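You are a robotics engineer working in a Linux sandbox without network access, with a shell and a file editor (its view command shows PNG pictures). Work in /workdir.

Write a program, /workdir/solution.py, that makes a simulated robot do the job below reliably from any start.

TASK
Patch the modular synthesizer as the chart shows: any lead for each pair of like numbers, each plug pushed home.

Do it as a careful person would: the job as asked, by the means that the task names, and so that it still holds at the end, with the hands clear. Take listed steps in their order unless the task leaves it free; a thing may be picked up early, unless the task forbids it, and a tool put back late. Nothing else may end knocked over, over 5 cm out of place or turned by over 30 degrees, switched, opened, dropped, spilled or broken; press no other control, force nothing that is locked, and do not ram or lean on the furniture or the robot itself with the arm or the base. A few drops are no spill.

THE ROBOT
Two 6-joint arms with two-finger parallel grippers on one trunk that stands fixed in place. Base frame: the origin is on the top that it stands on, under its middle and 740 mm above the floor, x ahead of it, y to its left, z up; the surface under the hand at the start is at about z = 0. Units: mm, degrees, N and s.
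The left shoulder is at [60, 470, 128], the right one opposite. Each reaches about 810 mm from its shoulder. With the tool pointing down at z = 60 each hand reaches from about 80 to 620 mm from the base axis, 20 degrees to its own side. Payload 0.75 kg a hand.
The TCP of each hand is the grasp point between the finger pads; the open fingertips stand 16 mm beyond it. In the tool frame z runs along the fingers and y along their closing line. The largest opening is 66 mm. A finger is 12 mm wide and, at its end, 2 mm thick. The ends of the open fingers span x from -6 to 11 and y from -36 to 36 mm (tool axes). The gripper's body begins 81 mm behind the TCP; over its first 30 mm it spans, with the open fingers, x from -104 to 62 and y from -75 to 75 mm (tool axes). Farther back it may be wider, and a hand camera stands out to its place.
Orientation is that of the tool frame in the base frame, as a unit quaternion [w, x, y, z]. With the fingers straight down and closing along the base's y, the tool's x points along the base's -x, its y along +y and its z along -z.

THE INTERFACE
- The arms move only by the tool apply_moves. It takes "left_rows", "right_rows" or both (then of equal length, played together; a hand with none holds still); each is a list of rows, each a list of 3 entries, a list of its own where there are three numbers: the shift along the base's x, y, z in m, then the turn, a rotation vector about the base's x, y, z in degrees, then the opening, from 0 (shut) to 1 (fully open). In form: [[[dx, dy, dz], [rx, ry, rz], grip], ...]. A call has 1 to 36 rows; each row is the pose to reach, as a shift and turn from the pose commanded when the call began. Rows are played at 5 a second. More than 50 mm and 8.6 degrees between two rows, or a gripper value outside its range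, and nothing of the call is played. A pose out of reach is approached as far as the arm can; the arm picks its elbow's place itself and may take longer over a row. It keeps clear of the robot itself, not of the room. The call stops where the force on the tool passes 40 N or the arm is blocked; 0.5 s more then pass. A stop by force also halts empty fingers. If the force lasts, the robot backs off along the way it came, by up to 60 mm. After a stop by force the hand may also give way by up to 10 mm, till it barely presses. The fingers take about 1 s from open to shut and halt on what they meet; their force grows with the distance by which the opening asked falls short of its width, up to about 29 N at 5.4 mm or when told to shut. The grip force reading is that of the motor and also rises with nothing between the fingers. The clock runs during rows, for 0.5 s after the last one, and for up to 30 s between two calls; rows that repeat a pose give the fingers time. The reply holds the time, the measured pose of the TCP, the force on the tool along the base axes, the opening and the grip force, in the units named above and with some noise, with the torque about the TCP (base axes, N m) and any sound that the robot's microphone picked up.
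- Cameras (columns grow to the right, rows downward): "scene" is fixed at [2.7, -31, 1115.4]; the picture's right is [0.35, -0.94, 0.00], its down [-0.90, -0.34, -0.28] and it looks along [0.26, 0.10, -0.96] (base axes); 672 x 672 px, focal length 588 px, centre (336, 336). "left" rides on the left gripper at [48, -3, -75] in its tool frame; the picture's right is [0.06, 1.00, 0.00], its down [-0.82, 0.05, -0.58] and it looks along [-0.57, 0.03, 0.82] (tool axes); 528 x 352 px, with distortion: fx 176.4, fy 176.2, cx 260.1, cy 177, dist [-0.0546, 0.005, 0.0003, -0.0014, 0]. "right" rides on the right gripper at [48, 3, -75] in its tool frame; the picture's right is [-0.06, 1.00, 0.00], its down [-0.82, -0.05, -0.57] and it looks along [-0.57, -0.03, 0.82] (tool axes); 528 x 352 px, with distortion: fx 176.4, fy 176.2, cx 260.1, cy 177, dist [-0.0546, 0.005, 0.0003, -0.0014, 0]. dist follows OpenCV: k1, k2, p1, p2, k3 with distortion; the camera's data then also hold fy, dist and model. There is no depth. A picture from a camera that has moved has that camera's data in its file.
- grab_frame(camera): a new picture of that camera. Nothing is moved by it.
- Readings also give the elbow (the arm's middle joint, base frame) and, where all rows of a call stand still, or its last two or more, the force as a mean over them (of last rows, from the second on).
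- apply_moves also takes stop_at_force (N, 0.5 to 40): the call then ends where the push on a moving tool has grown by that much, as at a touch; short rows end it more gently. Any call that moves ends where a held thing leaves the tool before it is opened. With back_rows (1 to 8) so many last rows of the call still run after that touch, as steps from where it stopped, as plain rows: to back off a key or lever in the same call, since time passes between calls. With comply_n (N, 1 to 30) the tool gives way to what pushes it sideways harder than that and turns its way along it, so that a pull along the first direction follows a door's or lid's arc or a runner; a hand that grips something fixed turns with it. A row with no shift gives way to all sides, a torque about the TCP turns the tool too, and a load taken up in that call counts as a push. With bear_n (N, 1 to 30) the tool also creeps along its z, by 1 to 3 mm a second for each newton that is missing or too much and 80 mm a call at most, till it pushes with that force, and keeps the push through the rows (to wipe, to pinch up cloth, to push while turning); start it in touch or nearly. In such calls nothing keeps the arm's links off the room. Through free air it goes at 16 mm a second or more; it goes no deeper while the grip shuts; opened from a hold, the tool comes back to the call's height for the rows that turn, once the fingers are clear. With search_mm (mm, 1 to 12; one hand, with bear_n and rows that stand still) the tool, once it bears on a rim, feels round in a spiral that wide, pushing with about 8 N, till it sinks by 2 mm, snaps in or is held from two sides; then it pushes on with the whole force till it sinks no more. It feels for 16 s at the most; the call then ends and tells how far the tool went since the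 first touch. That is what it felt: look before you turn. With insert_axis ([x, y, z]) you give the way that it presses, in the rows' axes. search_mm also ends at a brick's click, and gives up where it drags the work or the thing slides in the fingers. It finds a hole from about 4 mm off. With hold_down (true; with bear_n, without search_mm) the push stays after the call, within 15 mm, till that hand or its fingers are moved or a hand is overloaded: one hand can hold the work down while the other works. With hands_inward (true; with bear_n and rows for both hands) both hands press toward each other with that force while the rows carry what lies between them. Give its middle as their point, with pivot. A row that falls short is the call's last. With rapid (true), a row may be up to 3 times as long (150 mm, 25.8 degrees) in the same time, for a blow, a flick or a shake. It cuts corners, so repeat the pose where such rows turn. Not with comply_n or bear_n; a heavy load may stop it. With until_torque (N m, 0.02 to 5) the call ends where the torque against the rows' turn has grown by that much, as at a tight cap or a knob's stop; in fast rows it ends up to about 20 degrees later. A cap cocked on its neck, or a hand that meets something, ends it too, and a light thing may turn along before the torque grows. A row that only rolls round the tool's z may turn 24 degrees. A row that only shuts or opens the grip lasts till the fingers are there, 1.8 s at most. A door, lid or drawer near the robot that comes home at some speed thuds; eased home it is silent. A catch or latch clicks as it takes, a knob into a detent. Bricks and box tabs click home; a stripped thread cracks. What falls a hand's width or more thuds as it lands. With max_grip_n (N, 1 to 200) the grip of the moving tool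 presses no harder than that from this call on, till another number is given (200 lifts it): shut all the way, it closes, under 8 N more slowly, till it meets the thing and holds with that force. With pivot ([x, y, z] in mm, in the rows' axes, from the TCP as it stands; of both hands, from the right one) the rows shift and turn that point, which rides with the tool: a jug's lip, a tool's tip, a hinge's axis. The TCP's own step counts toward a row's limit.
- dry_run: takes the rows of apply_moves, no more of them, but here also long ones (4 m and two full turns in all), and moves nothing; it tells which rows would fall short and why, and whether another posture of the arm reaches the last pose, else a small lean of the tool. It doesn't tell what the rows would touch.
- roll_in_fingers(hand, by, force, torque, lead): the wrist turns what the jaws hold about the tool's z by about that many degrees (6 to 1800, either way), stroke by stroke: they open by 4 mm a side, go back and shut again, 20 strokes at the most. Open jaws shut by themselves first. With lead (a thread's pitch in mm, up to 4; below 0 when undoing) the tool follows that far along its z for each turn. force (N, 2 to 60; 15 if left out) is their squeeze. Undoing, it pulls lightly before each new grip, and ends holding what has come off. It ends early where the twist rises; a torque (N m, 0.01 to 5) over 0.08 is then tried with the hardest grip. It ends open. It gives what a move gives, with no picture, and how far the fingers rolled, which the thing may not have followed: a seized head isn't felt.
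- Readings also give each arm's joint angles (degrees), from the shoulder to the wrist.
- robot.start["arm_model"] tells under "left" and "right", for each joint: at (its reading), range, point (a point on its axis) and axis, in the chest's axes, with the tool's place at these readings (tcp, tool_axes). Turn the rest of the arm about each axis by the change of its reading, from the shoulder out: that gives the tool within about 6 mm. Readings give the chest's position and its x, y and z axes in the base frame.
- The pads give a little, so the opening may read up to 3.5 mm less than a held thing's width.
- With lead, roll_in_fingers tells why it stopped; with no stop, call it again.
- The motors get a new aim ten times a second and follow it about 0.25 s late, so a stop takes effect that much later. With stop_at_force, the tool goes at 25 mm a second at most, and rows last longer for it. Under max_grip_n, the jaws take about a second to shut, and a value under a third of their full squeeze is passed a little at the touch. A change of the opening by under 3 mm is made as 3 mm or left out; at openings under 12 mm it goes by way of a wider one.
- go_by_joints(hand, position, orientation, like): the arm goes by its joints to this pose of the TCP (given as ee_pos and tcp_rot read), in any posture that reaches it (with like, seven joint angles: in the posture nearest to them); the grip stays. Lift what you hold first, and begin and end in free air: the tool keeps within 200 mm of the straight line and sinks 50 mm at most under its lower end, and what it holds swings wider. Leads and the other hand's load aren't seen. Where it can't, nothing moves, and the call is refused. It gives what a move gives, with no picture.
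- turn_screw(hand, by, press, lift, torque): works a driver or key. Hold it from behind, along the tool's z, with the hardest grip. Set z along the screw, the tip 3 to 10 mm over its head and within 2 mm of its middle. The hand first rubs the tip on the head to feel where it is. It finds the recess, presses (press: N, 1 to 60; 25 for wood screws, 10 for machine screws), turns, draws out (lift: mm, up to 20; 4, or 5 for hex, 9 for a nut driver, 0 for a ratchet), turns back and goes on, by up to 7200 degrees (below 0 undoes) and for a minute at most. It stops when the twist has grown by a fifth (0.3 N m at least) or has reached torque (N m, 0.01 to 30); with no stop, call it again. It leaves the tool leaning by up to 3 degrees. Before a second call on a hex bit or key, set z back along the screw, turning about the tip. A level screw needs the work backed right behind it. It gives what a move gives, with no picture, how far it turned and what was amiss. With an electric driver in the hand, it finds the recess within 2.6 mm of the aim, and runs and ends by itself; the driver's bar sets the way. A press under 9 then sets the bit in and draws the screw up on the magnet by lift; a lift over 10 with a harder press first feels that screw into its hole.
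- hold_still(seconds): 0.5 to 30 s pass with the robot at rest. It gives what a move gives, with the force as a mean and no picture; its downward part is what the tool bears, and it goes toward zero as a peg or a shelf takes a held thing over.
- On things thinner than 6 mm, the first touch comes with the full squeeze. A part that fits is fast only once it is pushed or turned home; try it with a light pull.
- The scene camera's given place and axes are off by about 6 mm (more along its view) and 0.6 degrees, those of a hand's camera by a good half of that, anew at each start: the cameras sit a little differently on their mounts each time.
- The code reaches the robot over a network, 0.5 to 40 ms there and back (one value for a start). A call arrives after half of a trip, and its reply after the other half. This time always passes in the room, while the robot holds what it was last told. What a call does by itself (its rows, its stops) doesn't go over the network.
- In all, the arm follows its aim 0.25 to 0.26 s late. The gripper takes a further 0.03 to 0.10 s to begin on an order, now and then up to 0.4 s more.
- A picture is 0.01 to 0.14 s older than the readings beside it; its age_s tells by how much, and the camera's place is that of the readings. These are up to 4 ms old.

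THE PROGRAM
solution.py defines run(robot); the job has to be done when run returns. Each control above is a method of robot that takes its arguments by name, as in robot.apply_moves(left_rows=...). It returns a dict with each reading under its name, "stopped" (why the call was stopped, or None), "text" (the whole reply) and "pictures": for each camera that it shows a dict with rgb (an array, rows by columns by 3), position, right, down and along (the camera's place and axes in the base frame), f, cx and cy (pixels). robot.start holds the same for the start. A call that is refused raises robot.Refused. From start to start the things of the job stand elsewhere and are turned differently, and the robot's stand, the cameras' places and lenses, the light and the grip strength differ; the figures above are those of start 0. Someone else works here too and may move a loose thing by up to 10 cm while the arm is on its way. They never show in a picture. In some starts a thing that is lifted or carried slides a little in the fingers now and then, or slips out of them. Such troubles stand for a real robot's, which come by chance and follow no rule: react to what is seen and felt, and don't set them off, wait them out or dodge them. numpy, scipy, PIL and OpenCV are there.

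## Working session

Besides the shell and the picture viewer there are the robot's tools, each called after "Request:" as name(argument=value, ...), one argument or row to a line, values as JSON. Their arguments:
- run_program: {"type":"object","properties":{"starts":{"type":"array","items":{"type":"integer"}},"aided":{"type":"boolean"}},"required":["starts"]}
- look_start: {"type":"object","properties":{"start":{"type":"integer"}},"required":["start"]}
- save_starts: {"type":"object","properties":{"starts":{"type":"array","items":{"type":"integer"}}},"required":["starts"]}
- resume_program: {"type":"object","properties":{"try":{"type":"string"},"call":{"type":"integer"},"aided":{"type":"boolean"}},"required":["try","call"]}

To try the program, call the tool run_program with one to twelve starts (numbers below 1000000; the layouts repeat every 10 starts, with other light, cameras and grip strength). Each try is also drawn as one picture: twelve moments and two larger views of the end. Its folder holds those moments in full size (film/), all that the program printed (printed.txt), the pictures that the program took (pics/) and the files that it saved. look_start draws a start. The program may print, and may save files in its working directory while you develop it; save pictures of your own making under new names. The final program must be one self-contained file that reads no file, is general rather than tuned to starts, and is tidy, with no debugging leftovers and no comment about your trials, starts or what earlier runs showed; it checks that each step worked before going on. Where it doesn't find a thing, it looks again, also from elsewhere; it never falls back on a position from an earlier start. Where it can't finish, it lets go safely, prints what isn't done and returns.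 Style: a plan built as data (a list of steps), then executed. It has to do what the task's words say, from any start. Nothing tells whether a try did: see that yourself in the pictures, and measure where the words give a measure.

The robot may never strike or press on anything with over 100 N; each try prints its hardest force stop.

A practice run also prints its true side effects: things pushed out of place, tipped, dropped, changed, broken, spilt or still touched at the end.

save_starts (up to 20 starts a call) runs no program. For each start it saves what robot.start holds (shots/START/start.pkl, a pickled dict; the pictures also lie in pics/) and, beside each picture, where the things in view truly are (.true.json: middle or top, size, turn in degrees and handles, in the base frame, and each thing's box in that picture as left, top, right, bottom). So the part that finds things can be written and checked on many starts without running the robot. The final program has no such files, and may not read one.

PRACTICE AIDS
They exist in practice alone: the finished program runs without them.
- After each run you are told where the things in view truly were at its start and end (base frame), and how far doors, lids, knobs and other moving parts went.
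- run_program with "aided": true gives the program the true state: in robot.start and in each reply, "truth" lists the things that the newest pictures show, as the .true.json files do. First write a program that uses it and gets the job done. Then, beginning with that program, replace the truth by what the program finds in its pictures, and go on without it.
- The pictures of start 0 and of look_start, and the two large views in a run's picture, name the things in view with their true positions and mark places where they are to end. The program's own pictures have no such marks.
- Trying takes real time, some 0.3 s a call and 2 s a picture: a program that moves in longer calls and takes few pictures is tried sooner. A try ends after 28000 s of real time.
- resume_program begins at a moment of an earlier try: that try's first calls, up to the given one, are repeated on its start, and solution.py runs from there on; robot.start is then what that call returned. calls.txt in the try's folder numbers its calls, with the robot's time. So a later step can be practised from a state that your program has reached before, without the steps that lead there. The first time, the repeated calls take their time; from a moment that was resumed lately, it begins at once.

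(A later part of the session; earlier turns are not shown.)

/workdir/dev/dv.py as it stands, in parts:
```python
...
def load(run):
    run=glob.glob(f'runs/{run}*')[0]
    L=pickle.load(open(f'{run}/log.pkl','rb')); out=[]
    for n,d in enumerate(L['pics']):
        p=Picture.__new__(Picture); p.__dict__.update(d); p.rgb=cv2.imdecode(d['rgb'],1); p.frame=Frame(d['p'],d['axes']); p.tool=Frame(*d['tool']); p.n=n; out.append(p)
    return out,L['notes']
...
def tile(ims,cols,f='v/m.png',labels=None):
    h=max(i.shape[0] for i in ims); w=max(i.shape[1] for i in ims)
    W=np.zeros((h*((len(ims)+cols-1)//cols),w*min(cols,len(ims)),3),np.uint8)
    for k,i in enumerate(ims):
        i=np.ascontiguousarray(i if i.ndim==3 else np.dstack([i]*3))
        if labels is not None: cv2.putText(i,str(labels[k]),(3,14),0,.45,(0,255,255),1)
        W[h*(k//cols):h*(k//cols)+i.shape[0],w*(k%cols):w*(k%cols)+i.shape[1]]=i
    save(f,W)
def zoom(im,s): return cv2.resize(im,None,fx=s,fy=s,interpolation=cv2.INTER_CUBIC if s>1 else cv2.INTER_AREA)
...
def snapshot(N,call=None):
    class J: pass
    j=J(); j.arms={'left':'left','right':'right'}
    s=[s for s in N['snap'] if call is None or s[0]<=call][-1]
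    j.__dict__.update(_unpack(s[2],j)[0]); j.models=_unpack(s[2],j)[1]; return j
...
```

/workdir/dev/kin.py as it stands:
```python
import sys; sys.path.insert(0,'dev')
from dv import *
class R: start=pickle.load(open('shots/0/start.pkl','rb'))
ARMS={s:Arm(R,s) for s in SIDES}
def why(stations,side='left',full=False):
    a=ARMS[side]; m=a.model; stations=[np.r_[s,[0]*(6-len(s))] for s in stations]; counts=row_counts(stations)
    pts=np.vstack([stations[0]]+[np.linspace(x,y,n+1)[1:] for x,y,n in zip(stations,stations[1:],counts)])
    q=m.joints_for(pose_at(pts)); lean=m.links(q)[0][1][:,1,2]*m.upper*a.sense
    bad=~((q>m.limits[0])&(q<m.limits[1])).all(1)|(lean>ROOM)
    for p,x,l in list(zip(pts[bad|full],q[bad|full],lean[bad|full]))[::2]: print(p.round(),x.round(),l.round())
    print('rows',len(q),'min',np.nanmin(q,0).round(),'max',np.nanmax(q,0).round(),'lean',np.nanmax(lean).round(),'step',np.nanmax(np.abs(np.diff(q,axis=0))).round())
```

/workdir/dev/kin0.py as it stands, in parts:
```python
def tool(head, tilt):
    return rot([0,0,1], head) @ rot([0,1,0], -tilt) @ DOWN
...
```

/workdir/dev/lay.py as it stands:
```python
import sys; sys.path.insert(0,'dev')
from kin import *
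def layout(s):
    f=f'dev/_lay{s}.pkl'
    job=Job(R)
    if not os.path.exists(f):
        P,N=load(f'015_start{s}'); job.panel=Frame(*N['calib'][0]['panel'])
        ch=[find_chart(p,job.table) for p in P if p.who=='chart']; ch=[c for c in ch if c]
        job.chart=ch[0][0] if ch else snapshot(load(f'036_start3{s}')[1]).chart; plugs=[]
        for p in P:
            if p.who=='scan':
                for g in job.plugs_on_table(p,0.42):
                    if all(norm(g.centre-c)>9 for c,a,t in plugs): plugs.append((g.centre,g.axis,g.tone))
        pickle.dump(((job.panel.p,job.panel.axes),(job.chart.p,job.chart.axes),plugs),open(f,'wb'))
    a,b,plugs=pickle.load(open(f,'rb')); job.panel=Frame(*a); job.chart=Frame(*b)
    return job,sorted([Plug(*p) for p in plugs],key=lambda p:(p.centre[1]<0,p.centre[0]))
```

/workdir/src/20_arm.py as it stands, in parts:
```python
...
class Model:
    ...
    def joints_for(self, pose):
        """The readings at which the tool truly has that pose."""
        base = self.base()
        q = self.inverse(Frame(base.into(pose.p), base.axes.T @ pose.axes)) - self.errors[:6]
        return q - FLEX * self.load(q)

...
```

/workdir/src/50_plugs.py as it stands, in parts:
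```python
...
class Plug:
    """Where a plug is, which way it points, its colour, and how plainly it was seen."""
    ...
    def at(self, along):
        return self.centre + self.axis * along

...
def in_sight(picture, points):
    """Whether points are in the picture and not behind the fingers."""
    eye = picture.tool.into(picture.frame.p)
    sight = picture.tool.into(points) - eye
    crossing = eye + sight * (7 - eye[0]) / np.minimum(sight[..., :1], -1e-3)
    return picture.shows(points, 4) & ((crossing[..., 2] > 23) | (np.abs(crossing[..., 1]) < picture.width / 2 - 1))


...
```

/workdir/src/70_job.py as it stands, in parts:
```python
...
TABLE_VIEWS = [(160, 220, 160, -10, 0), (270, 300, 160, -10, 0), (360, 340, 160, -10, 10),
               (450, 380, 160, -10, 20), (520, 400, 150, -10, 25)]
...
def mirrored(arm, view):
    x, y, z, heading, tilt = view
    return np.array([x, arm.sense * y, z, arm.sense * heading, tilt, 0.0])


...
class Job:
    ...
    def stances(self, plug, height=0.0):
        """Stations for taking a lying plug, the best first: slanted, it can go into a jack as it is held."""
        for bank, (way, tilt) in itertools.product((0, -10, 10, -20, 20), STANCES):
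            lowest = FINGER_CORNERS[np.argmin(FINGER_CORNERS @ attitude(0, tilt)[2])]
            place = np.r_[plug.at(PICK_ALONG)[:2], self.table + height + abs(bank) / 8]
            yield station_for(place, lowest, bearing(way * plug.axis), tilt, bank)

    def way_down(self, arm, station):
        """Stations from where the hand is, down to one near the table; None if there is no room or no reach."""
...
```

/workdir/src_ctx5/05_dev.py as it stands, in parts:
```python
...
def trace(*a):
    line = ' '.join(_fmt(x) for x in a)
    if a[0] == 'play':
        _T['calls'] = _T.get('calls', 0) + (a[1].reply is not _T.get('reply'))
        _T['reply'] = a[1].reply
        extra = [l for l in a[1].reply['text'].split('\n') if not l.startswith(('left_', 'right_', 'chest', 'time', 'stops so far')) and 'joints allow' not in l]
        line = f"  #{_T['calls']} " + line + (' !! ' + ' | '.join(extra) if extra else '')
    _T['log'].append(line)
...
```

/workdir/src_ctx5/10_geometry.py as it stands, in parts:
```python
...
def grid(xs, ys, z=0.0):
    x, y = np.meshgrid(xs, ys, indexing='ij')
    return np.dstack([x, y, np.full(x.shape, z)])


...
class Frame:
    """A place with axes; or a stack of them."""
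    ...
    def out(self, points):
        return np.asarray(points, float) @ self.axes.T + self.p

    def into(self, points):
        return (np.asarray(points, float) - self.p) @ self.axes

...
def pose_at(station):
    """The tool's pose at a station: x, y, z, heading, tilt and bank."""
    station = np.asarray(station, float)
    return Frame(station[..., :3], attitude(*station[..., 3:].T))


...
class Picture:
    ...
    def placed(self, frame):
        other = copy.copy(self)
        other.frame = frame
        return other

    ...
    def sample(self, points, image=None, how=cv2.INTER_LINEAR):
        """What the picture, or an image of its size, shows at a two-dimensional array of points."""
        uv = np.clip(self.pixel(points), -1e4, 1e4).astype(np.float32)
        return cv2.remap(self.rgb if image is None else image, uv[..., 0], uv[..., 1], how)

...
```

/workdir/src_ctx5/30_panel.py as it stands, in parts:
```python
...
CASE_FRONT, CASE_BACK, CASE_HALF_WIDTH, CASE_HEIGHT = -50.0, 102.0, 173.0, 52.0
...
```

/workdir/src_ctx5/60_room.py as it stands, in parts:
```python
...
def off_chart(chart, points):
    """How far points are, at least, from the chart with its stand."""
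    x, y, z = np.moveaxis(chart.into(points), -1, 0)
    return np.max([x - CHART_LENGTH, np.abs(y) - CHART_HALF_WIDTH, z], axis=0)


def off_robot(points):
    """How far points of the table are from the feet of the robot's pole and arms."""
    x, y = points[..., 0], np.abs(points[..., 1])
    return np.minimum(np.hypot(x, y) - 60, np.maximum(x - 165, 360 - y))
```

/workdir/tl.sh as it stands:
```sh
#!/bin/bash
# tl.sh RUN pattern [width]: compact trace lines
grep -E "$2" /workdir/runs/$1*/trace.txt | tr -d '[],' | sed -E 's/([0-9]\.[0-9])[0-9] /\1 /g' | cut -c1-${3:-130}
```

Request:
run_program(
  starts=[5142,7044,12345,90046,333347,871238],
  aided=true,
)

```text
start 5142: the program ran to its end; ended at 1222 s after 996 calls; force stops 0; side effects: none; picture: runs/040_start5142/film.png
truly, at the start (base frame, mm): red patch lead middle [214.0, 218.0, 2.0]; red plug middle [186.0, 123.0, 5.0], turned 67.0 degrees; red plug middle [215.0, 107.0, 5.0], turned 116.0 degrees; orange patch lead middle [249.0, 351.0, 2.0]; orange plug middle [233.0, 242.0, 5.0], turned 6.0 degrees; orange plug middle [266.0, 242.0, 5.0], turned 38.0 degrees; yellow patch lead middle [328.0, 351.0, 2.0]; yellow plug middle [324.0, 241.0, 5.0], turned 21.0 degrees; yellow plug middle [357.0, 245.0, 5.0], turned 36.0 degrees; green patch lead middle [397.0, 396.0, 2.0]; green plug middle [400.0, 286.0, 5.0], turned 169.0 degrees; green plug middle [433.0, 292.0, 5.0], turned 172.0 degrees; blue patch lead middle [514.0, 391.0, 2.0]; blue plug middle [518.0, 282.0, 5.0], turned 96.0 degrees; blue plug middle [550.0, 288.0, 5.0], turned 36.0 degrees; purple patch lead middle [266.0, -293.0, 2.0]
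truly, at the end (base frame, mm): red patch lead middle [384.0, 50.0, 77.0]; red plug middle [325.0, 60.0, 61.0], turned 111.0 degrees; red plug middle [327.0, 28.0, 61.0], turned -104.0 degrees; orange patch lead middle [396.0, -17.0, 90.0]; orange plug middle [330.0, -4.0, 60.0], turned -173.0 degrees; orange plug middle [333.0, -36.0, 61.0], turned -127.0 degrees; yellow patch lead middle [384.0, 133.0, 89.0]; yellow plug middle [317.0, 156.0, 61.0], turned 176.0 degrees; yellow plug middle [322.0, 92.0, 61.0], turned -112.0 degrees; green patch lead middle [364.0, 97.0, 92.0]; green plug middle [319.0, 124.0, 61.0], turned 172.0 degrees; green plug middle [282.0, 89.0, 60.0], turned -98.0 degrees; blue patch lead middle [354.0, 14.0, 99.0]; blue plug middle [285.0, 57.0, 61.0], turned -176.0 degrees; blue plug middle [293.0, -39.0, 60.0], turned -110.0 degrees; purple patch lead middle [401.0, -79.0, 87.0]

start 7044: the program ran to its end; ended at 1383 s after 1140 calls; force stops 0; side effects: none; picture: runs/040_start7044/film.png
truly, at the start (base frame, mm): red patch lead middle [177.0, 304.0, 0.0]; red plug middle [109.0, 218.0, 1.0], turned 164.0 degrees; red plug middle [134.0, 209.0, 0.0], turned 164.0 degrees; orange patch lead middle [245.0, 349.0, -2.0]; orange plug middle [257.0, 249.0, 0.0], turned -5.0 degrees; orange plug middle [294.0, 243.0, 0.0], turned 32.0 degrees; yellow patch lead middle [366.0, 347.0, -2.0]; yellow plug middle [353.0, 239.0, 0.0], turned 175.0 degrees; yellow plug middle [384.0, 239.0, 0.0], turned 10.0 degrees; green patch lead middle [397.0, 392.0, -2.0]; green plug middle [410.0, 288.0, 0.0], turned -33.0 degrees; green plug middle [446.0, 288.0, 0.0], turned -169.0 degrees; blue patch lead middle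 [561.0, 351.0, -3.0]; blue plug middle [536.0, 244.0, 0.0], turned 81.0 degrees; blue plug middle [569.0, 241.0, 0.0], turned 21.0 degrees; purple patch lead middle [193.0, -331.0, -3.0]
truly, at the end (base frame, mm): red patch lead middle [322.0, 7.0, 77.0]; red plug middle [284.0, 51.0, 56.0], turned -11.0 degrees; red plug middle [279.0, 19.0, 56.0], turned -17.0 degrees; orange patch lead middle [226.0, 170.0, 29.0]; yellow patch lead middle [322.0, -100.0, 83.0]; yellow plug middle [261.0, -75.0, 56.0], turned 164.0 degrees; yellow plug middle [255.0, -107.0, 56.0], turned -111.0 degrees; green patch lead middle [361.0, 109.0, 84.0]; green plug middle [302.0, 145.0, 56.0], turned 168.0 degrees; green plug middle [291.0, 82.0, 56.0], turned -115.0 degrees; blue patch lead middle [301.0, -1.0, 96.0]; blue plug middle [245.0, 58.0, 56.0], turned 156.0 degrees; blue plug middle [227.0, -36.0, 56.0], turned -124.0 degrees; purple patch lead middle [334.0, -40.0, 88.0]; purple plug middle [267.0, -44.0, 56.0], turned -13.0 degrees; purple plug middle [273.0, -12.0, 56.0], turned -50.0 degrees
no free lead is to be seen

start 12345: the program ran to its end; ended at 1159 s after 826 calls; force stops 0; side effects: wj pink lead is still touched; picture: runs/040_start12345/film.png
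truly, at the start (base frame, mm): red patch lead middle [275.0, 324.0, 2.0]; red plug middle [205.0, 239.0, 3.0], turned -32.0 degrees; red plug middle [234.0, 222.0, 3.0], turned -32.0 degrees; orange patch lead middle [295.0, 316.0, 5.0]; orange plug middle [301.0, 204.0, 3.0], turned 3.0 degrees; orange plug middle [337.0, 223.0, 3.0], turned 30.0 degrees; yellow patch lead middle [438.0, 325.0, 3.0]; yellow plug middle [369.0, 236.0, 3.0], turned 149.0 degrees; yellow plug middle [402.0, 225.0, 3.0], turned 148.0 degrees; green patch lead middle [473.0, 342.0, 6.0]; green plug middle [441.0, 236.0, 4.0], turned 178.0 degrees; green plug middle [476.0, 233.0, 3.0], turned 176.0 degrees; blue patch lead middle [506.0, 346.0, 3.0]; blue plug middle [506.0, 239.0, 3.0], turned 14.0 degrees; blue plug middle [547.0, 239.0, 3.0], turned 13.0 degrees; purple patch lead middle [188.0, -370.0, 1.0]
truly, at the end (base frame, mm): red patch lead middle [320.0, 38.0, 91.0]; red plug middle [255.0, 30.0, 59.0], turned -164.0 degrees; red plug middle [262.0, -1.0, 59.0], turned -99.0 degrees; orange patch lead middle [224.0, 171.0, 2.0]; orange plug middle [328.0, 199.0, 4.0], turned 32.0 degrees; yellow patch lead middle [438.0, 325.0, 3.0]; yellow plug middle [369.0, 236.0, 3.0], turned 149.0 degrees; yellow plug middle [402.0, 225.0, 3.0], turned 148.0 degrees; green patch lead middle [473.0, 342.0, 6.0]; green plug middle [441.0, 236.0, 4.0], turned 178.0 degrees; green plug middle [476.0, 233.0, 3.0], turned 176.0 degrees; blue patch lead middle [506.0, 346.0, 3.0]; blue plug middle [506.0, 239.0, 3.0], turned 14.0 degrees; blue plug middle [547.0, 239.0, 3.0], turned 13.0 degrees; purple patch lead middle [337.0, -45.0, 93.0]; purple plug middle [274.0, -64.0, 59.0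], turned 26.0 degrees
no plug is seen hanging still

start 90046: the program ran to its end; ended at 1352 s after 1160 calls; force stops 0; side effects: none; picture: runs/040_start90046/film.png
truly, at the start (base frame, mm): red patch lead middle [136.0, 235.0, -3.0]; red plug middle [103.0, 130.0, 0.0], turned 144.0 degrees; red plug middle [136.0, 125.0, 0.0], turned 14.0 degrees; orange patch lead middle [284.0, 380.0, -3.0]; orange plug middle [247.0, 276.0, 0.0], turned 4.0 degrees; orange plug middle [279.0, 270.0, 0.0], turned 18.0 degrees; yellow patch lead middle [340.0, 403.0, -3.0]; yellow plug middle [322.0, 294.0, 0.0], turned 14.0 degrees; yellow plug middle [355.0, 294.0, 0.0], turned 29.0 degrees; green patch lead middle [399.0, 391.0, -3.0]; green plug middle [389.0, 281.0, 0.0], turned 161.0 degrees; green plug middle [422.0, 283.0, 0.0], turned 165.0 degrees; blue patch lead middle [466.0, 437.0, -3.0]; blue plug middle [470.0, 327.0, 0.0], turned 97.0 degrees; blue plug middle [503.0, 333.0, 0.0], turned 36.0 degrees; purple patch lead middle [187.0, -247.0, -3.0]
truly, at the end (base frame, mm): red patch lead middle [372.0, 76.0, 85.0]; red plug middle [307.0, 92.0, 56.0], turned -174.0 degrees; red plug middle [306.0, 60.0, 56.0], turned -143.0 degrees; orange patch lead middle [356.0, -18.0, 77.0]; orange plug middle [303.0, -4.0, 56.0], turned -92.0 degrees; orange plug middle [305.0, 28.0, 56.0], turned 164.0 degrees; yellow patch lead middle [375.0, 160.0, 86.0]; yellow plug middle [311.0, 188.0, 56.0], turned 178.0 degrees; yellow plug middle [309.0, 124.0, 56.0], turned -122.0 degrees; green patch lead middle [352.0, 126.0, 95.0]; green plug middle [310.0, 156.0, 57.0], turned 168.0 degrees; green plug middle [269.0, 125.0,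 56.0], turned -93.0 degrees; blue patch lead middle [329.0, -49.0, 98.0]; blue plug middle [262.0, -35.0, 56.0], turned 170.0 degrees; blue plug middle [261.0, -67.0, 56.0], turned -107.0 degrees; purple patch lead middle [367.0, -57.0, 85.0]

start 333347: the program ran to its end; ended at 1962 s after 1756 calls; force stops 1, the hardest at 44 N; side effects: none; picture: runs/040_start333347/film.png
truly, at the start (base frame, mm): red patch lead middle [218.0, 350.0, -6.0]; red plug middle [154.0, 256.0, -4.0], turned 150.0 degrees; red plug middle [187.0, 248.0, -4.0], turned 150.0 degrees; orange patch lead middle [261.0, 328.0, -6.0]; orange plug middle [260.0, 216.0, -5.0], turned -178.0 degrees; orange plug middle [290.0, 225.0, -5.0], turned -172.0 degrees; yellow patch lead middle [363.0, 361.0, -6.0]; yellow plug middle [357.0, 249.0, -5.0], turned -176.0 degrees; yellow plug middle [386.0, 255.0, -4.0], turned -176.0 degrees; green patch lead middle [409.0, 360.0, -5.0]; green plug middle [424.0, 254.0, -5.0], turned -167.0 degrees; green plug middle [454.0, 258.0, -5.0], turned -162.0 degrees; blue patch lead middle [568.0, 382.0, -7.0]; blue plug middle [500.0, 295.0, -4.0], turned 57.0 degrees; blue plug middle [529.0, 279.0, -4.0], turned -4.0 degrees; purple patch lead middle [218.0, -327.0, -7.0]
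truly, at the end (base frame, mm): red patch lead middle [390.0, 28.0, 78.0]; red plug middle [326.0, 22.0, 51.0], turned -169.0 degrees; red plug middle [332.0, -9.0, 51.0], turned -109.0 degrees; orange patch lead middle [335.0, -38.0, 102.0]; orange plug middle [275.0, 78.0, 51.0], turned 66.0 degrees; orange plug middle [322.0, -174.0, 51.0], turned -160.0 degrees; yellow patch lead middle [417.0, -106.0, 84.0]; yellow plug middle [350.0, -103.0, 51.0], turned -180.0 degrees; yellow plug middle [356.0, -135.0, 51.0], turned -86.0 degrees; green patch lead middle [338.0, 49.0, 94.0]; green plug middle [293.0, -16.0, 52.0], turned 59.0 degrees; green plug middle [269.0, 109.0, 52.0], turned -101.0 degrees; blue patch lead middle [388.0, -82.0, 90.0]; blue plug middle [299.0, -48.0, 52.0], turned 178.0 degrees; blue plug middle [362.0, -166.0, 51.0], turned -91.0 degrees; purple patch lead middle [405.0, -43.0, 81.0]

start 871238: the program ran to its end; ended at 1367 s after 1123 calls; force stops 0; side effects: none; picture: runs/040_start871238/film.png
truly, at the start (base frame, mm): red patch lead middle [213.0, 331.0, 0.0]; red plug middle [138.0, 251.0, 3.0], turned 118.0 degrees; red plug middle [165.0, 232.0, 3.0], turned -12.0 degrees; orange patch lead middle [362.0, 405.0, 0.0]; orange plug middle [317.0, 304.0, 3.0], turned -1.0 degrees; orange plug middle [349.0, 296.0, 3.0], turned 14.0 degrees; yellow patch lead middle [416.0, 390.0, 0.0]; yellow plug middle [389.0, 284.0, 3.0], turned 9.0 degrees; yellow plug middle [422.0, 281.0, 3.0], turned 24.0 degrees; green patch lead middle [496.0, 271.0, 0.0]; green plug middle [414.0, 198.0, 3.0], turned 119.0 degrees; green plug middle [439.0, 177.0, 3.0], turned 122.0 degrees; blue patch lead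 middle [603.0, 383.0, 0.0]; blue plug middle [585.0, 274.0, 3.0], turned 85.0 degrees; blue plug middle [618.0, 274.0, 3.0], turned 25.0 degrees; purple patch lead middle [100.0, -256.0, 0.0]
truly, at the end (base frame, mm): red patch lead middle [332.0, 65.0, 85.0]; red plug middle [271.0, 89.0, 59.0], turned 164.0 degrees; red plug middle [266.0, 58.0, 59.0], turned -138.0 degrees; orange patch lead middle [345.0, 151.0, 90.0]; orange plug middle [275.0, 121.0, 59.0], turned -127.0 degrees; yellow patch lead middle [318.0, 121.0, 95.0]; yellow plug middle [280.0, 153.0, 59.0], turned 166.0 degrees; yellow plug middle [236.0, 127.0, 59.0], turned -95.0 degrees; green patch lead middle [276.0, 24.0, 78.0]; green plug middle [231.0, 95.0, 59.0], turned 54.0 degrees; green plug middle [217.0, 0.0, 59.0], turned -137.0 degrees; blue patch lead middle [300.0, 124.0, 100.0]; blue plug middle [227.0, 64.0, 59.0], turned -126.0 degrees; purple patch lead middle [207.0, 19.0, 75.0]; purple plug middle [257.0, -6.0, 59.0], turned -153.0 degrees; purple plug middle [261.0, 26.0, 59.0], turned 92.0 degrees
no free lead is to be seen
```

```bash
cd /workdir && cat > sm.sh <<'E'
#!/bin/bash
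# sm.sh RUN: one summary per start
for d in /workdir/runs/$1*; do f=$d/trace.txt
echo "== ${d##*/} done $(grep -c 'SNAP.*done' $f) pecks $(grep -c ^peck $f) hangs $(grep -c '^hangs' $f) rock $(grep -cE '^push (21|24|28) ' $f) nosnap $(grep -c '^seated.*False' $f) anew $(grep -c ^ANEW $f) picks $(grep -c '^pick [0-9]' $f) noway $(grep -c '^pick no' $f)"
grep -E '^(SETBACK|END)|!!' $f | grep -v '!! heard: snap$' | sed -E 's/ play .*!!//' | cut -c1-${2:-150} | uniq -c | cut -c6- | head -${3:-12}; done
E
chmod +x sm.sh; ./sm.sh 040
```

```text
== 040_start12345 done 2 pecks 4 hangs 16 rock 0 nosnap 0 anew 14 picks 3 noway 1
 1 SETBACK check_holds 2 a plug sits badly in the fingers
 4 SETBACK check_holds 2 no plug is seen hanging still
 1 END no plug is seen hanging still
== 040_start333347 done 10 pecks 88 hangs 13 rock 13 nosnap 1 anew 2 picks 13 noway 2
 1   #554 stopped in row 3 (left hand): the force on the tool passed its limit at 44 N (the readings are from after the stop); the commanded pose is now 
 1 SETBACK plug_first 4 a plug has not snapped home
 2 SETBACK plug_first 4 a plug does not find its jack
== 040_start5142 done 10 pecks 29 hangs 12 rock 5 nosnap 0 anew 1 picks 10 noway 0
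== 040_start7044 done 9 pecks 28 hangs 10 rock 5 nosnap 0 anew 0 picks 18 noway 0
 5 SETBACK take_lead 9 no free lead is to be seen
 1 END no free lead is to be seen
== 040_start871238 done 9 pecks 24 hangs 11 rock 9 nosnap 0 anew 2 picks 14 noway 0
 5 SETBACK take_lead 9 no free lead is to be seen
 1 END no free lead is to be seen
== 040_start90046 done 10 pecks 46 hangs 10 rock 10 nosnap 0 anew 0 picks 10 noway 0
 1 SETBACK plug_first 1 a plug does not find its jack
```

```bash
cd /workdir && ./tl.sh 040_start12345 '^(pick|hangs|ANEW|hold|SETB)' 100 | sed -n '14,30p'; ls runs/040_start7044/film | tail -3; python3 - <<'E'
import sys; sys.path.insert(0,'dev')
from dv import *
ims=[]
for r in ('7044','871238','12345'):
    f=sorted(glob.glob(f'runs/040_start{r}/pics/*scene*.png'),key=lambda f:int(os.path.basename(f).split('_')[0]))[-1]
    ims.append(zoom(cv2.imread(f)[110:560,40:600,::-1],.75))
tile(ims,3)
E
```

```text
pick 0.8 294.9 -224.2 2.1 0.0 23.4 0.0 10.0
hangs -32.0 15.5 -7.6 0.8 1.0 0.4 1.4 0.1 
ANEW right 72.12
hangs -40.6 1.6 27.2 36.4 4.6 0.6 0.0 1.2 
ANEW right 38.71
hangs -41.0 0.6 26.8 37.5 6.0 0.0 0.0 1.7 
ANEW right 37.19
hangs -39.9 1.9 26.2 37.8 6.3 0.0 0.0 1.5 
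ANEW right 37.02
hangs -37.2 3.7 26.7 38.2 6.6 0.3 0.1 0.3 
SETBACK check_holds 2 a plug sits badly in the fingers
ANEW right 36.36
SETBACK check_holds 2 no plug is seen hanging still
hangs -38.6 0.5 28.9 36.0 6.2 0.1 0.1 0.2 
ANEW right 38.79
hangs -39.6 4.2 26.3 38.0 6.8 0.0 1.3 0.8 
ANEW right 36.52
09_987s.png
10_1201s.png
11_1383s.png
```

View /workdir/v/m.png

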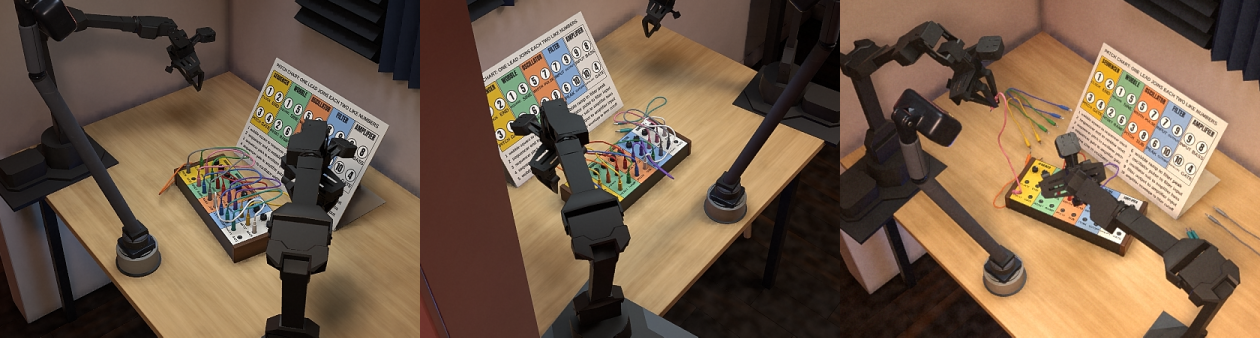

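```bash
cd /workdir && ./tl.sh 040_start7044 '^(plugs .|pick|shut)' 100 | sed -n '1,6p;41,50p'; echo; ./tl.sh 040_start871238 '^(plugs .|pick|ANEW|hangs)' 100 | sed -n '1,14p;34,40p'; python3 - <<'E'
import sys; sys.path.insert(0,'dev')
from dv import *
ims=[]
for r,c in (('7044',np.s_[230:460,170:430]),('871238',np.s_[200:430,200:460])):
    F=sorted(glob.glob(f'runs/040_start{r}/pics/*scene*.png'),key=lambda f:int(os.path.basename(f).split('_')[0]))
    for f in (F[1],F[2],F[-1]): ims.append(zoom(cv2.imread(f)[c][...,::-1],1.6))
tile(ims,3)
E
```

```text
plugs 259.2 252.0 0.8 0.0 112.3 220.6 0.7 0.0 296.5 246.0 0.7 0.0 136.6 211.8 0.7 0.0
pick 0.5 110.6 220.1 -0.5 0.0 45.6 -38.0 0.0
shut 9.20
shut 9.80
plugs 209.9 -222.7 0.7 0.0 176.7 -224.0 0.7 0.0 255.6 -245.6 0.6 0.0
pick 0.8 175.4 -223.4 -0.5 0.0 -87.5 -38.0 0.0
plugs 317.7 207.7 0.6 0.41
pick 0.1 320.8 216.7 -0.5 0.3 58.5 0.0 -20.0
plugs 317.5 207.9 0.5 0.41
pick 0.1 320.5 217.0 -0.5 0.3 59.8 0.0 -20.0
plugs 317.4 208.5 0.5 0.4
pick 0.1 320.2 217.2 -0.5 0.3 58.9 0.0 -20.0
plugs 317.7 207.8 0.5 0.42
pick 0.0 320.8 216.8 -0.5 0.3 59.7 0.0 -20.0
plugs 317.6 208.4 0.5 0.39
pick 0.2 320.9 217.0 -0.5 0.3 58.0 0.0 -20.0

plugs 163.3 233.4 0.8 0.0 136.1 252.2 0.7 0.0
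pick 0.5 134.7 251.8 1.9 0.0 55.7 -38.0 0.0
hangs -5.7 -2.6 0.4 -0.5 1.6 0.6 0.0 0.2 T red 3 1 -1 z151 tilt 2/2
plugs 138.7 -153.3 0.8 0.0 106.1 -146.9 0.8 0.0 271.1 -185.2 0.6 0.0 237.9 -184.3 0.5 0.0
pick 0.7 106.0 -146.3 1.9 0.0 77.1 0.0 0.0
hangs 5.3 3.0 8.1 0.6 1.5 0.0 0.2 0.2 T pur 3 -1 -1 z159 tilt 2/2
ANEW right -90.47
hangs -38.7 3.6 20.8 -33.6 9.6 0.0 0.4 0.4 T pur 3 1 -2 z171 tilt 39/38
plugs 236.7 -184.8 0.7 0.0
pick 0.8 234.4 -184.3 1.9 0.0 -90.0 -38.0 0.0
hangs -9.0 4.4 -0.2 1.2 -2.9 0.1 0.7 0.0 
plugs 314.9 306.5 0.8 0.0 347.0 297.9 0.7 0.0 387.6 285.9 0.7 0.0 413.9 199.4 0.6 0.0
pick 0.4 313.3 305.4 1.9 0.0 74.1 -38.0 0.0
hangs -5.3 -2.0 1.2 1.3 2.2 0.3 0.4 0.2 T ora 2 1 -1 z152 tilt 2/3
plugs 352.9 -188.1 0.3 0.02
pick 0.1 352.7 -185.2 1.9 0.0 107.7 0.0 0.0
plugs 352.1 -184.5 0.3 0.02
pick 0.1 352.6 -182.9 1.9 0.0 106.5 0.0 0.0
plugs 352.6 -186.2 0.4 0.01
pick 0.2 352.6 -184.4 1.9 0.0 106.7 0.0 0.0
plugs 351.8 -185.0 0.4 0.01
```

View /workdir/v/m.png

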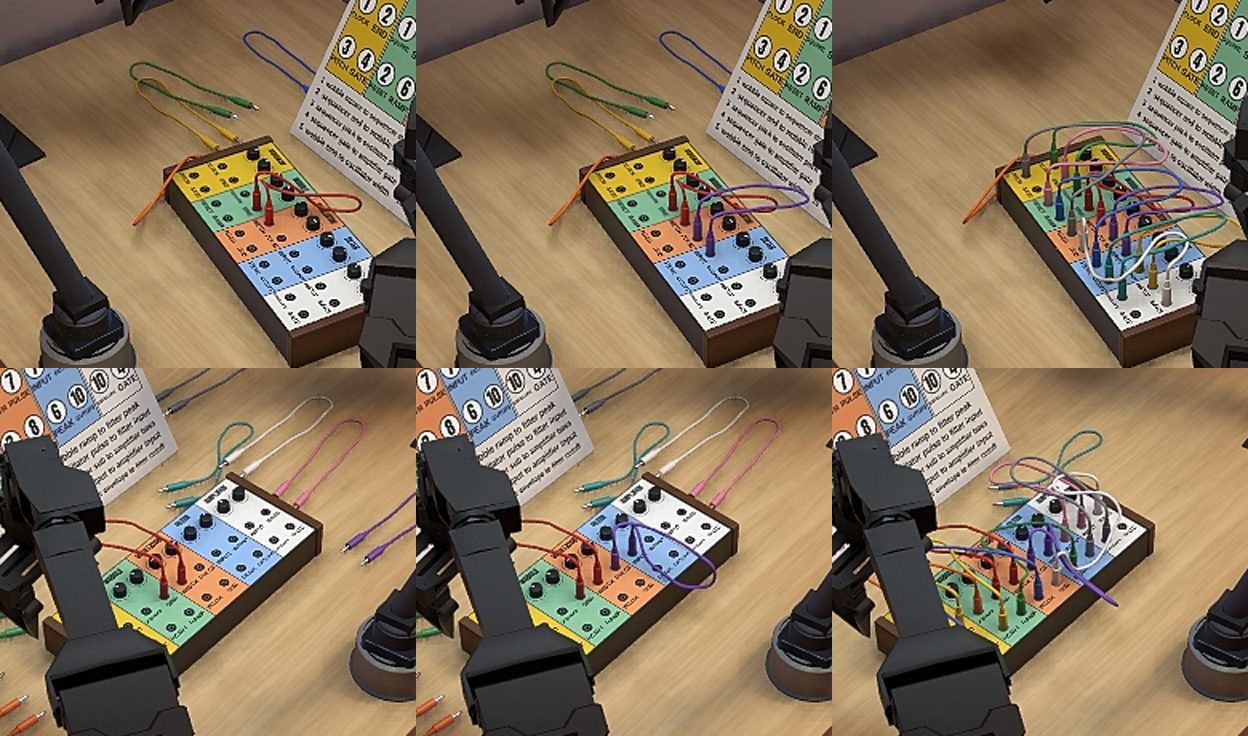

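```bash
cd /workdir && cat > dev/t45.py <<'E'
import sys; sys.path.insert(0,'dev')
from lay import *
ims=[]; S=.33
def px(p): return (int((500-p[1])*S),int((720-p[0])*S))
for s in range(10):
    job,plugs=layout(s); im=np.full((int(720*S),int(1000*S),3),90,np.uint8); im[:,0]=0; im[0]=0
    def poly(F,pts,c): cv2.polylines(im,[np.array([px(F.out(p)) for p in pts])],True,c)
    poly(job.panel,[(CASE_FRONT,-173,0),(CASE_BACK,-173,0),(CASE_BACK,173,0),(CASE_FRONT,173,0)],(255,255,255))
    g=grid(np.arange(0,720,3.),np.arange(-500,500,3.),job.table+10)
    for p in g[off_chart(job.chart,g)<0]: cv2.circle(im,px(p),0,(40,40,40))
    for p in g[off_robot(g)<0]: cv2.circle(im,px(p),0,(40,40,40))
    for p in plugs:
        a=job.arms['left' if p.centre[1]>0 else 'right']
        v=min(TABLE_VIEWS,key=lambda v:abs(v[0]-p.centre[0])); a.q=a.model.joints_for(pose_at(mirrored(a,v)))
        k=next((i for i,st in enumerate(job.stances(p)) if job.way_down(a,st)),None)
        c=(255,0,0) if k is None else (0,255,0) if k<2 else (255,255,0)
        cv2.line(im,px(p.at(27)),px(p.at(-23)),c,2); cv2.line(im,px(p.at(0)),px(p.at(-190)),(150,150,150),1)
    ims.append(im)
tile(ims,4,labels=range(10))
E
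python3 dev/t45.py; grep -n 'CHART_' src/40_chart.py | head -3
```

```text
6:CHART_SLOPE, CHART_LENGTH, CHART_HALF_WIDTH = 60.0, 305.0, 210.0
25:    plane = chart_frame(np.array([picture.frame.p[0] + 250, 0, table, 0, CHART_SLOPE]))
35:        best = max(best, (merit.max(), np.r_[feet[merit.argmax()], yaw, CHART_SLOPE]), key=lambda b: b[0])
```

View /workdir/v/m.png

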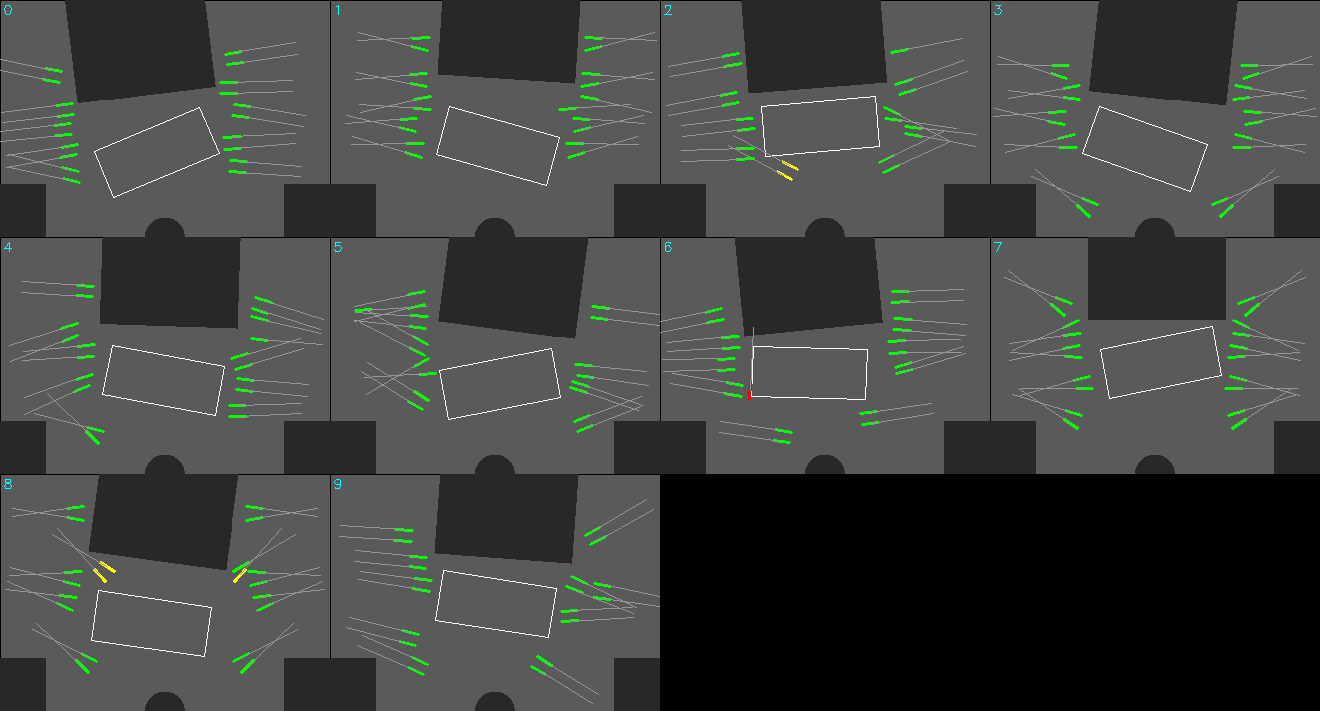

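```bash
cd /workdir && python3 - <<'E'
import sys; sys.path.insert(0,'dev')
from dv import *
P,N=load('040_start871238'); J=snapshot(N)
ids=[p.n for p in P if p.who=='fetch' and p.side=='right' and abs(p.tool.p[0]-360)<20]; print(ids)
ims=[]
g=grid(np.arange(600,280,-1.),np.arange(-60,-420,-1.),J.panel.p[2]-47)
for n in (ids[0],ids[-1]): ims.append(P[n].sample(g))
P,N=load('040_start7044'); J=snapshot(N)
ids=[p.n for p in P if p.who=='fetch' and p.side=='left' and abs(p.tool.p[0]-160)<20]; print(ids)
g=grid(np.arange(380,60,-1.),np.arange(460,100,-1.),J.panel.p[2]-47)
for n in (ids[0],ids[-1]): ims.append(P[n].sample(g))
tile(ims,4)
E
./tl.sh 040_start871238 '^(plugs .|pick)' 100 | sed -n '9,22p'
```

```text
[120, 134, 178, 188, 199, 209, 220, 230, 241, 251, 262, 272]
[25, 45, 168, 179, 190, 200, 211, 222, 233, 243, 254, 265]
plugs 387.9 285.5 0.6 0.06
pick 0.6 385.7 285.2 1.9 0.0 83.9 -38.0 0.0
plugs 358.9 -204.8 0.7 0.45
pick 0.6 357.1 -206.5 1.9 0.4 -99.0 -38.0 0.0
plugs 482.9 -257.0 0.6 0.0
pick 0.7 479.9 -257.7 1.9 0.0 -105.1 -38.0 0.0
plugs 414.0 194.0 0.8 0.0
pick 0.8 413.3 198.2 1.9 0.0 47.5 -18.0 0.0
plugs 616.0 274.2 0.8 0.2 583.4 275.3 0.8 0.08
pick 0.8 581.4 276.6 1.9 0.0 87.4 -38.0 0.0
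plugs 352.0 -185.5 0.4 0.01
pick 0.1 352.5 -182.2 1.9 0.0 106.0 0.0 0.0
plugs 352.9 -188.1 0.3 0.02
pick 0.1 352.7 -185.2 1.9 0.0 107.7 0.0 0.0
```

View /workdir/v/m.png

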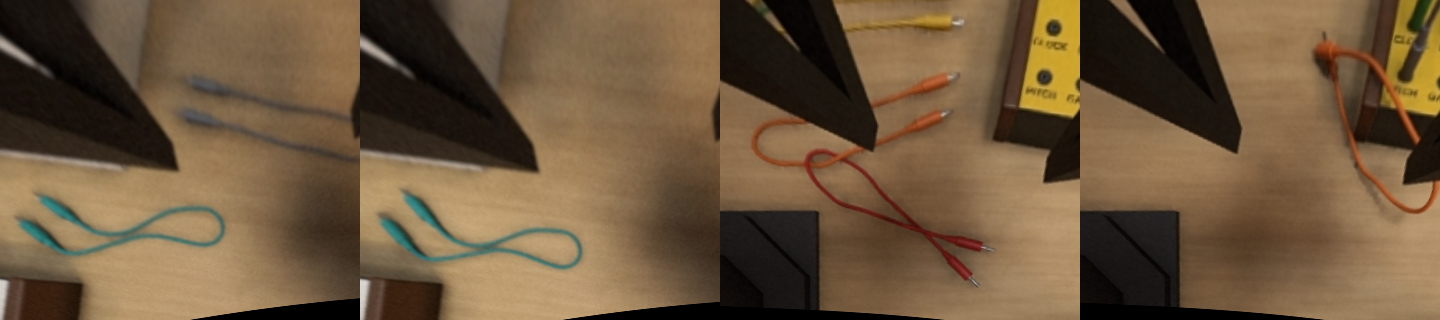

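```bash
cd /workdir && python3 - <<'E'
import sys; sys.path.insert(0,'dev')
from dv import *
P,N=load('040_start871238'); J=snapshot(N)
g=grid(np.arange(520,300,-1.),np.arange(-60,-380,-1.),J.panel.p[2]-47)
ids=[p.n for p in P[:44] if in_sight(p,np.array([[400,-215,0],[385,-110,0.]])).any() and J.panel.into(p.frame.p)[2]>150]; print(ids)
ids=ids[:10]
tile([zoom(P[n].sample(g),.8) for n in ids],5,labels=[f'{n} {P[n].who} {P[n].call}' for n in ids])
E
```

```text
[3, 9, 12, 13, 20, 21, 23, 33, 40, 42, 43]
```

View /workdir/v/m.png

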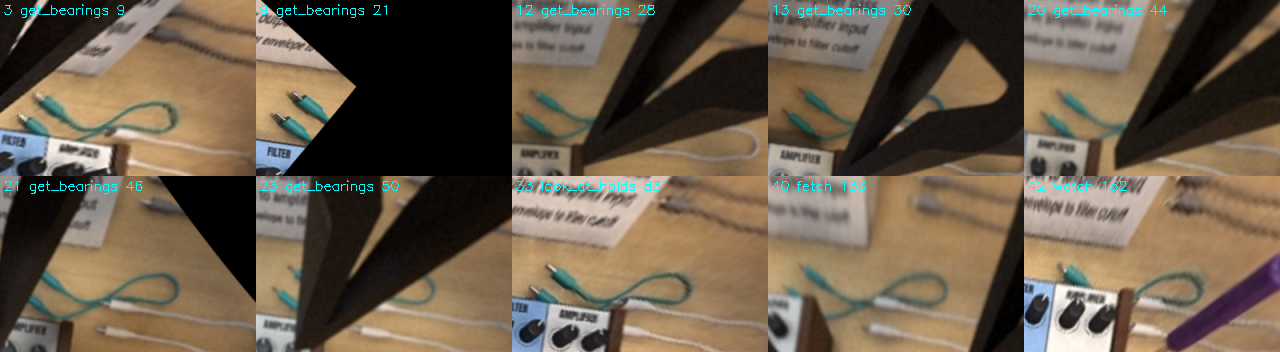

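```bash
cd /workdir && ./tl.sh 040_start333347 '^(push|seated|patch|peck|hold|jack|SETB|ANEW)' 105 | grep -B19 -A32 -m1 'not snapped' | awk '/^peck/{printf "(%s %s %s)",$4,$5,$6; next}1' | cut -c1-330; ./tl.sh 040_start90046 '^(push)' 100 | head -9
```

```text
(1.4 -1.4 2.7)(1.6 -1.4 2.7)(0.1 -0.7 2.7)(-0.4 -1.1 2.5)(-0.5 -0.2 2.4)(5.0 -0.5 1.7)(3.8 -0.2 1.1)(-1.4 0.5 -1.7)(3.2 0.7 0.9)(1.2 0.5 -2.7)hold 0.1 -1.9 -0.2 -2.3 0.2 -0.1 0.1 52.1 0.0 8.5 
jack 0.2 0.2 0.0
(1.0 -0.0 -3.1)push 10 -0.1 -0.5 -0.1 0.1 -0.3 -0.6 14.5 None 
push 19 -0.1 -0.7 -0.3 -0.0 1.5 1.7 22.0 None 
push 21 0.4 -0.7 -0.7 -0.3 0.1 0.5 23.8 None 
push 24 1.6 -0.3 -1.4 -0.0 0.4 -0.3 26.8 None 
push 28 0.7 2.7 -10.7 0.8 -0.1 -1.9 -2.7 None 
seated 1 False
SETBACK plug_first 4 a plug has not snapped home
hold 0.3 -11.5 0.7 -1.7 0.5 -0.0 0.4 51.5 -0.0 9.1 
hold 0.2 -2.1 -0.1 -2.8 -1.5 -0.1 -1.2 52.1 0.0 9.1 
patch 1 12 11.3 6.3 32.31
hold 0.2 -1.4 -0.1 -2.2 0.7 0.0 0.5 52.1 0.0 9.1 
jack -0.2 0.2 0.0
(0.1 0.1 0.0)(-2.4 -1.6 0.1)(2.8 0.5 -0.0)(-1.7 0.5 -0.2)(1.5 -0.9 -0.0)(-4.7 -0.5 -0.0)(-0.2 -0.9 -0.3)(1.0 1.2 -0.0)(4.9 -0.4 -0.4)(-2.4 0.3 -0.1)hold 0.1 -0.9 -0.2 -1.9 0.4 -0.1 0.3 52.1 0.0 9.1 
jack 0.1 -0.0 0.0
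(-0.3 -0.8 -0.4)(1.2 0.0 -0.6)(-2.4 1.1 -0.2)(-0.8 -0.8 -0.7)(2.9 -0.7 -0.8)(-0.1 1.8 -0.6)(-2.7 -0.2 -0.6)(3.4 2.7 -0.7)(1.0 2.2 -0.7)(4.8 0.2 -0.9)SETBACK plug_first 4 a plug does not find its jack
hold 0.4 -10.4 0.6 -0.8 1.0 -0.0 0.8 51.5 -0.0 9.1 
hold 0.2 -2.4 -0.1 -3.0 -1.4 0.1 -1.1 52.1 0.0 9.1 
patch 1 12 11.3 6.3 32.31
hold 0.2 -2.1 -0.1 -2.8 0.3 -0.0 0.2 52.1 0.0 9.1 
push 10 -0.3 -0.1 -4.3 0.7 1.2 -2.2 9.0 None T red 3 -4 -1 z62 tilt 2/1
push 19 -0.4 -0.3 -6.1 0.1 -0.0 1.0 18.8 None T red 3 -4 -1 z60 tilt 2/0
push 21 -1.1 -0.4 -10.3 0.0 1.4 -2.5 18.5 snap T red 3 -4 -1 z56 tilt 1/1
push 10 -0.1 -0.1 -4.1 -0.6 0.6 3.7 12.2 None T red 3 -3 -2 z60 tilt 3/1
push 19 -0.8 0.0 -9.2 -0.2 0.5 3.7 21.5 snap T red 3 -3 -1 z56 tilt 1/0
push 10 -0.4 0.1 -2.1 -0.5 -1.5 -3.5 14.1 None T ora 8 -3 -4 z63 tilt 5/0
push 19 -0.4 0.2 -2.2 -0.4 -2.2 -2.9 24.2 None T ora 8 -3 -3 z63 tilt 5/0
push 21 -1.9 0.0 -9.9 -0.7 0.2 3.4 21.6 snap T ora 8 -3 -3 z56 tilt 1/1
push 10 0.1 -0.4 -5.0 0.5 2.8 -5.9 7.0 None T ora 1 -4 -1 z61 tilt 2/1
```

```bash
cd /workdir && cat > dev/t46.py <<'E'
import sys; sys.path.insert(0,'dev')
from dv import *
def faces(runs):
    out=[]
    for r in runs:
        P,N=load(os.path.basename(r))
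        for n,fp,fa,c,a,t in N['face']:
            p=P[n].placed(Frame(fp,fa)); hs=[h for h in N['hover'] if h[0]>n and P[h[0]].side!=p.side]
            later=[f[0] for f in N['face'] if f[0]>n and P[f[0]].side==p.side]
            pk=[k for k in N['peck'] if k[0]>n and (not later or k[0]<=later[0]) and P[k[0]-1].side!=p.side]
            out.append((r[-6:],p,Plug(c,a,t),pk))
    return out
def flat(p,g,st=.25):
    n=np.cross(g.axis,[0,1,0]); n=n*np.sign(n[2])
    pts=g.centre+np.arange(-36,34,st)[:,None,None]*g.axis+np.arange(-15,15,st)[None,:,None]*n
    return (255*(p.sample(pts,how=cv2.INTER_CUBIC)/255.)**.6).astype(np.uint8),n
def draw(im,g,n,h,col,st=.25):
    m=np.cross(h.axis,[0,1,0])
    for s,t in [(s,t) for s in (-13,6,13) for t in (-5,5)]+[(27,0),(20,0),(-23,0)]:
        d=h.at(s)+m*t-g.centre; cv2.circle(im,(int((d@n+15)/st),int((d@g.axis+36)/st)),1,col,-1)
if __name__=='__main__':
    F=faces(sorted(glob.glob('runs/040*'))); print(len(F))
    F=sorted(F,key=lambda f:-len(f[3]))[:8]+F[::12][:12]; ims=[]
    for r,p,g,pk in F:
        im,n=flat(p,g); draw(im,g,n,g,(0,255,255)); ims.append(im)
    tile(ims,10,labels=[f'{len(f[3])} {f[3][-1][3][0]:.1f}' if f[3] else '' for f in F])
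E
python3 dev/t46.py
```

```text
108
```

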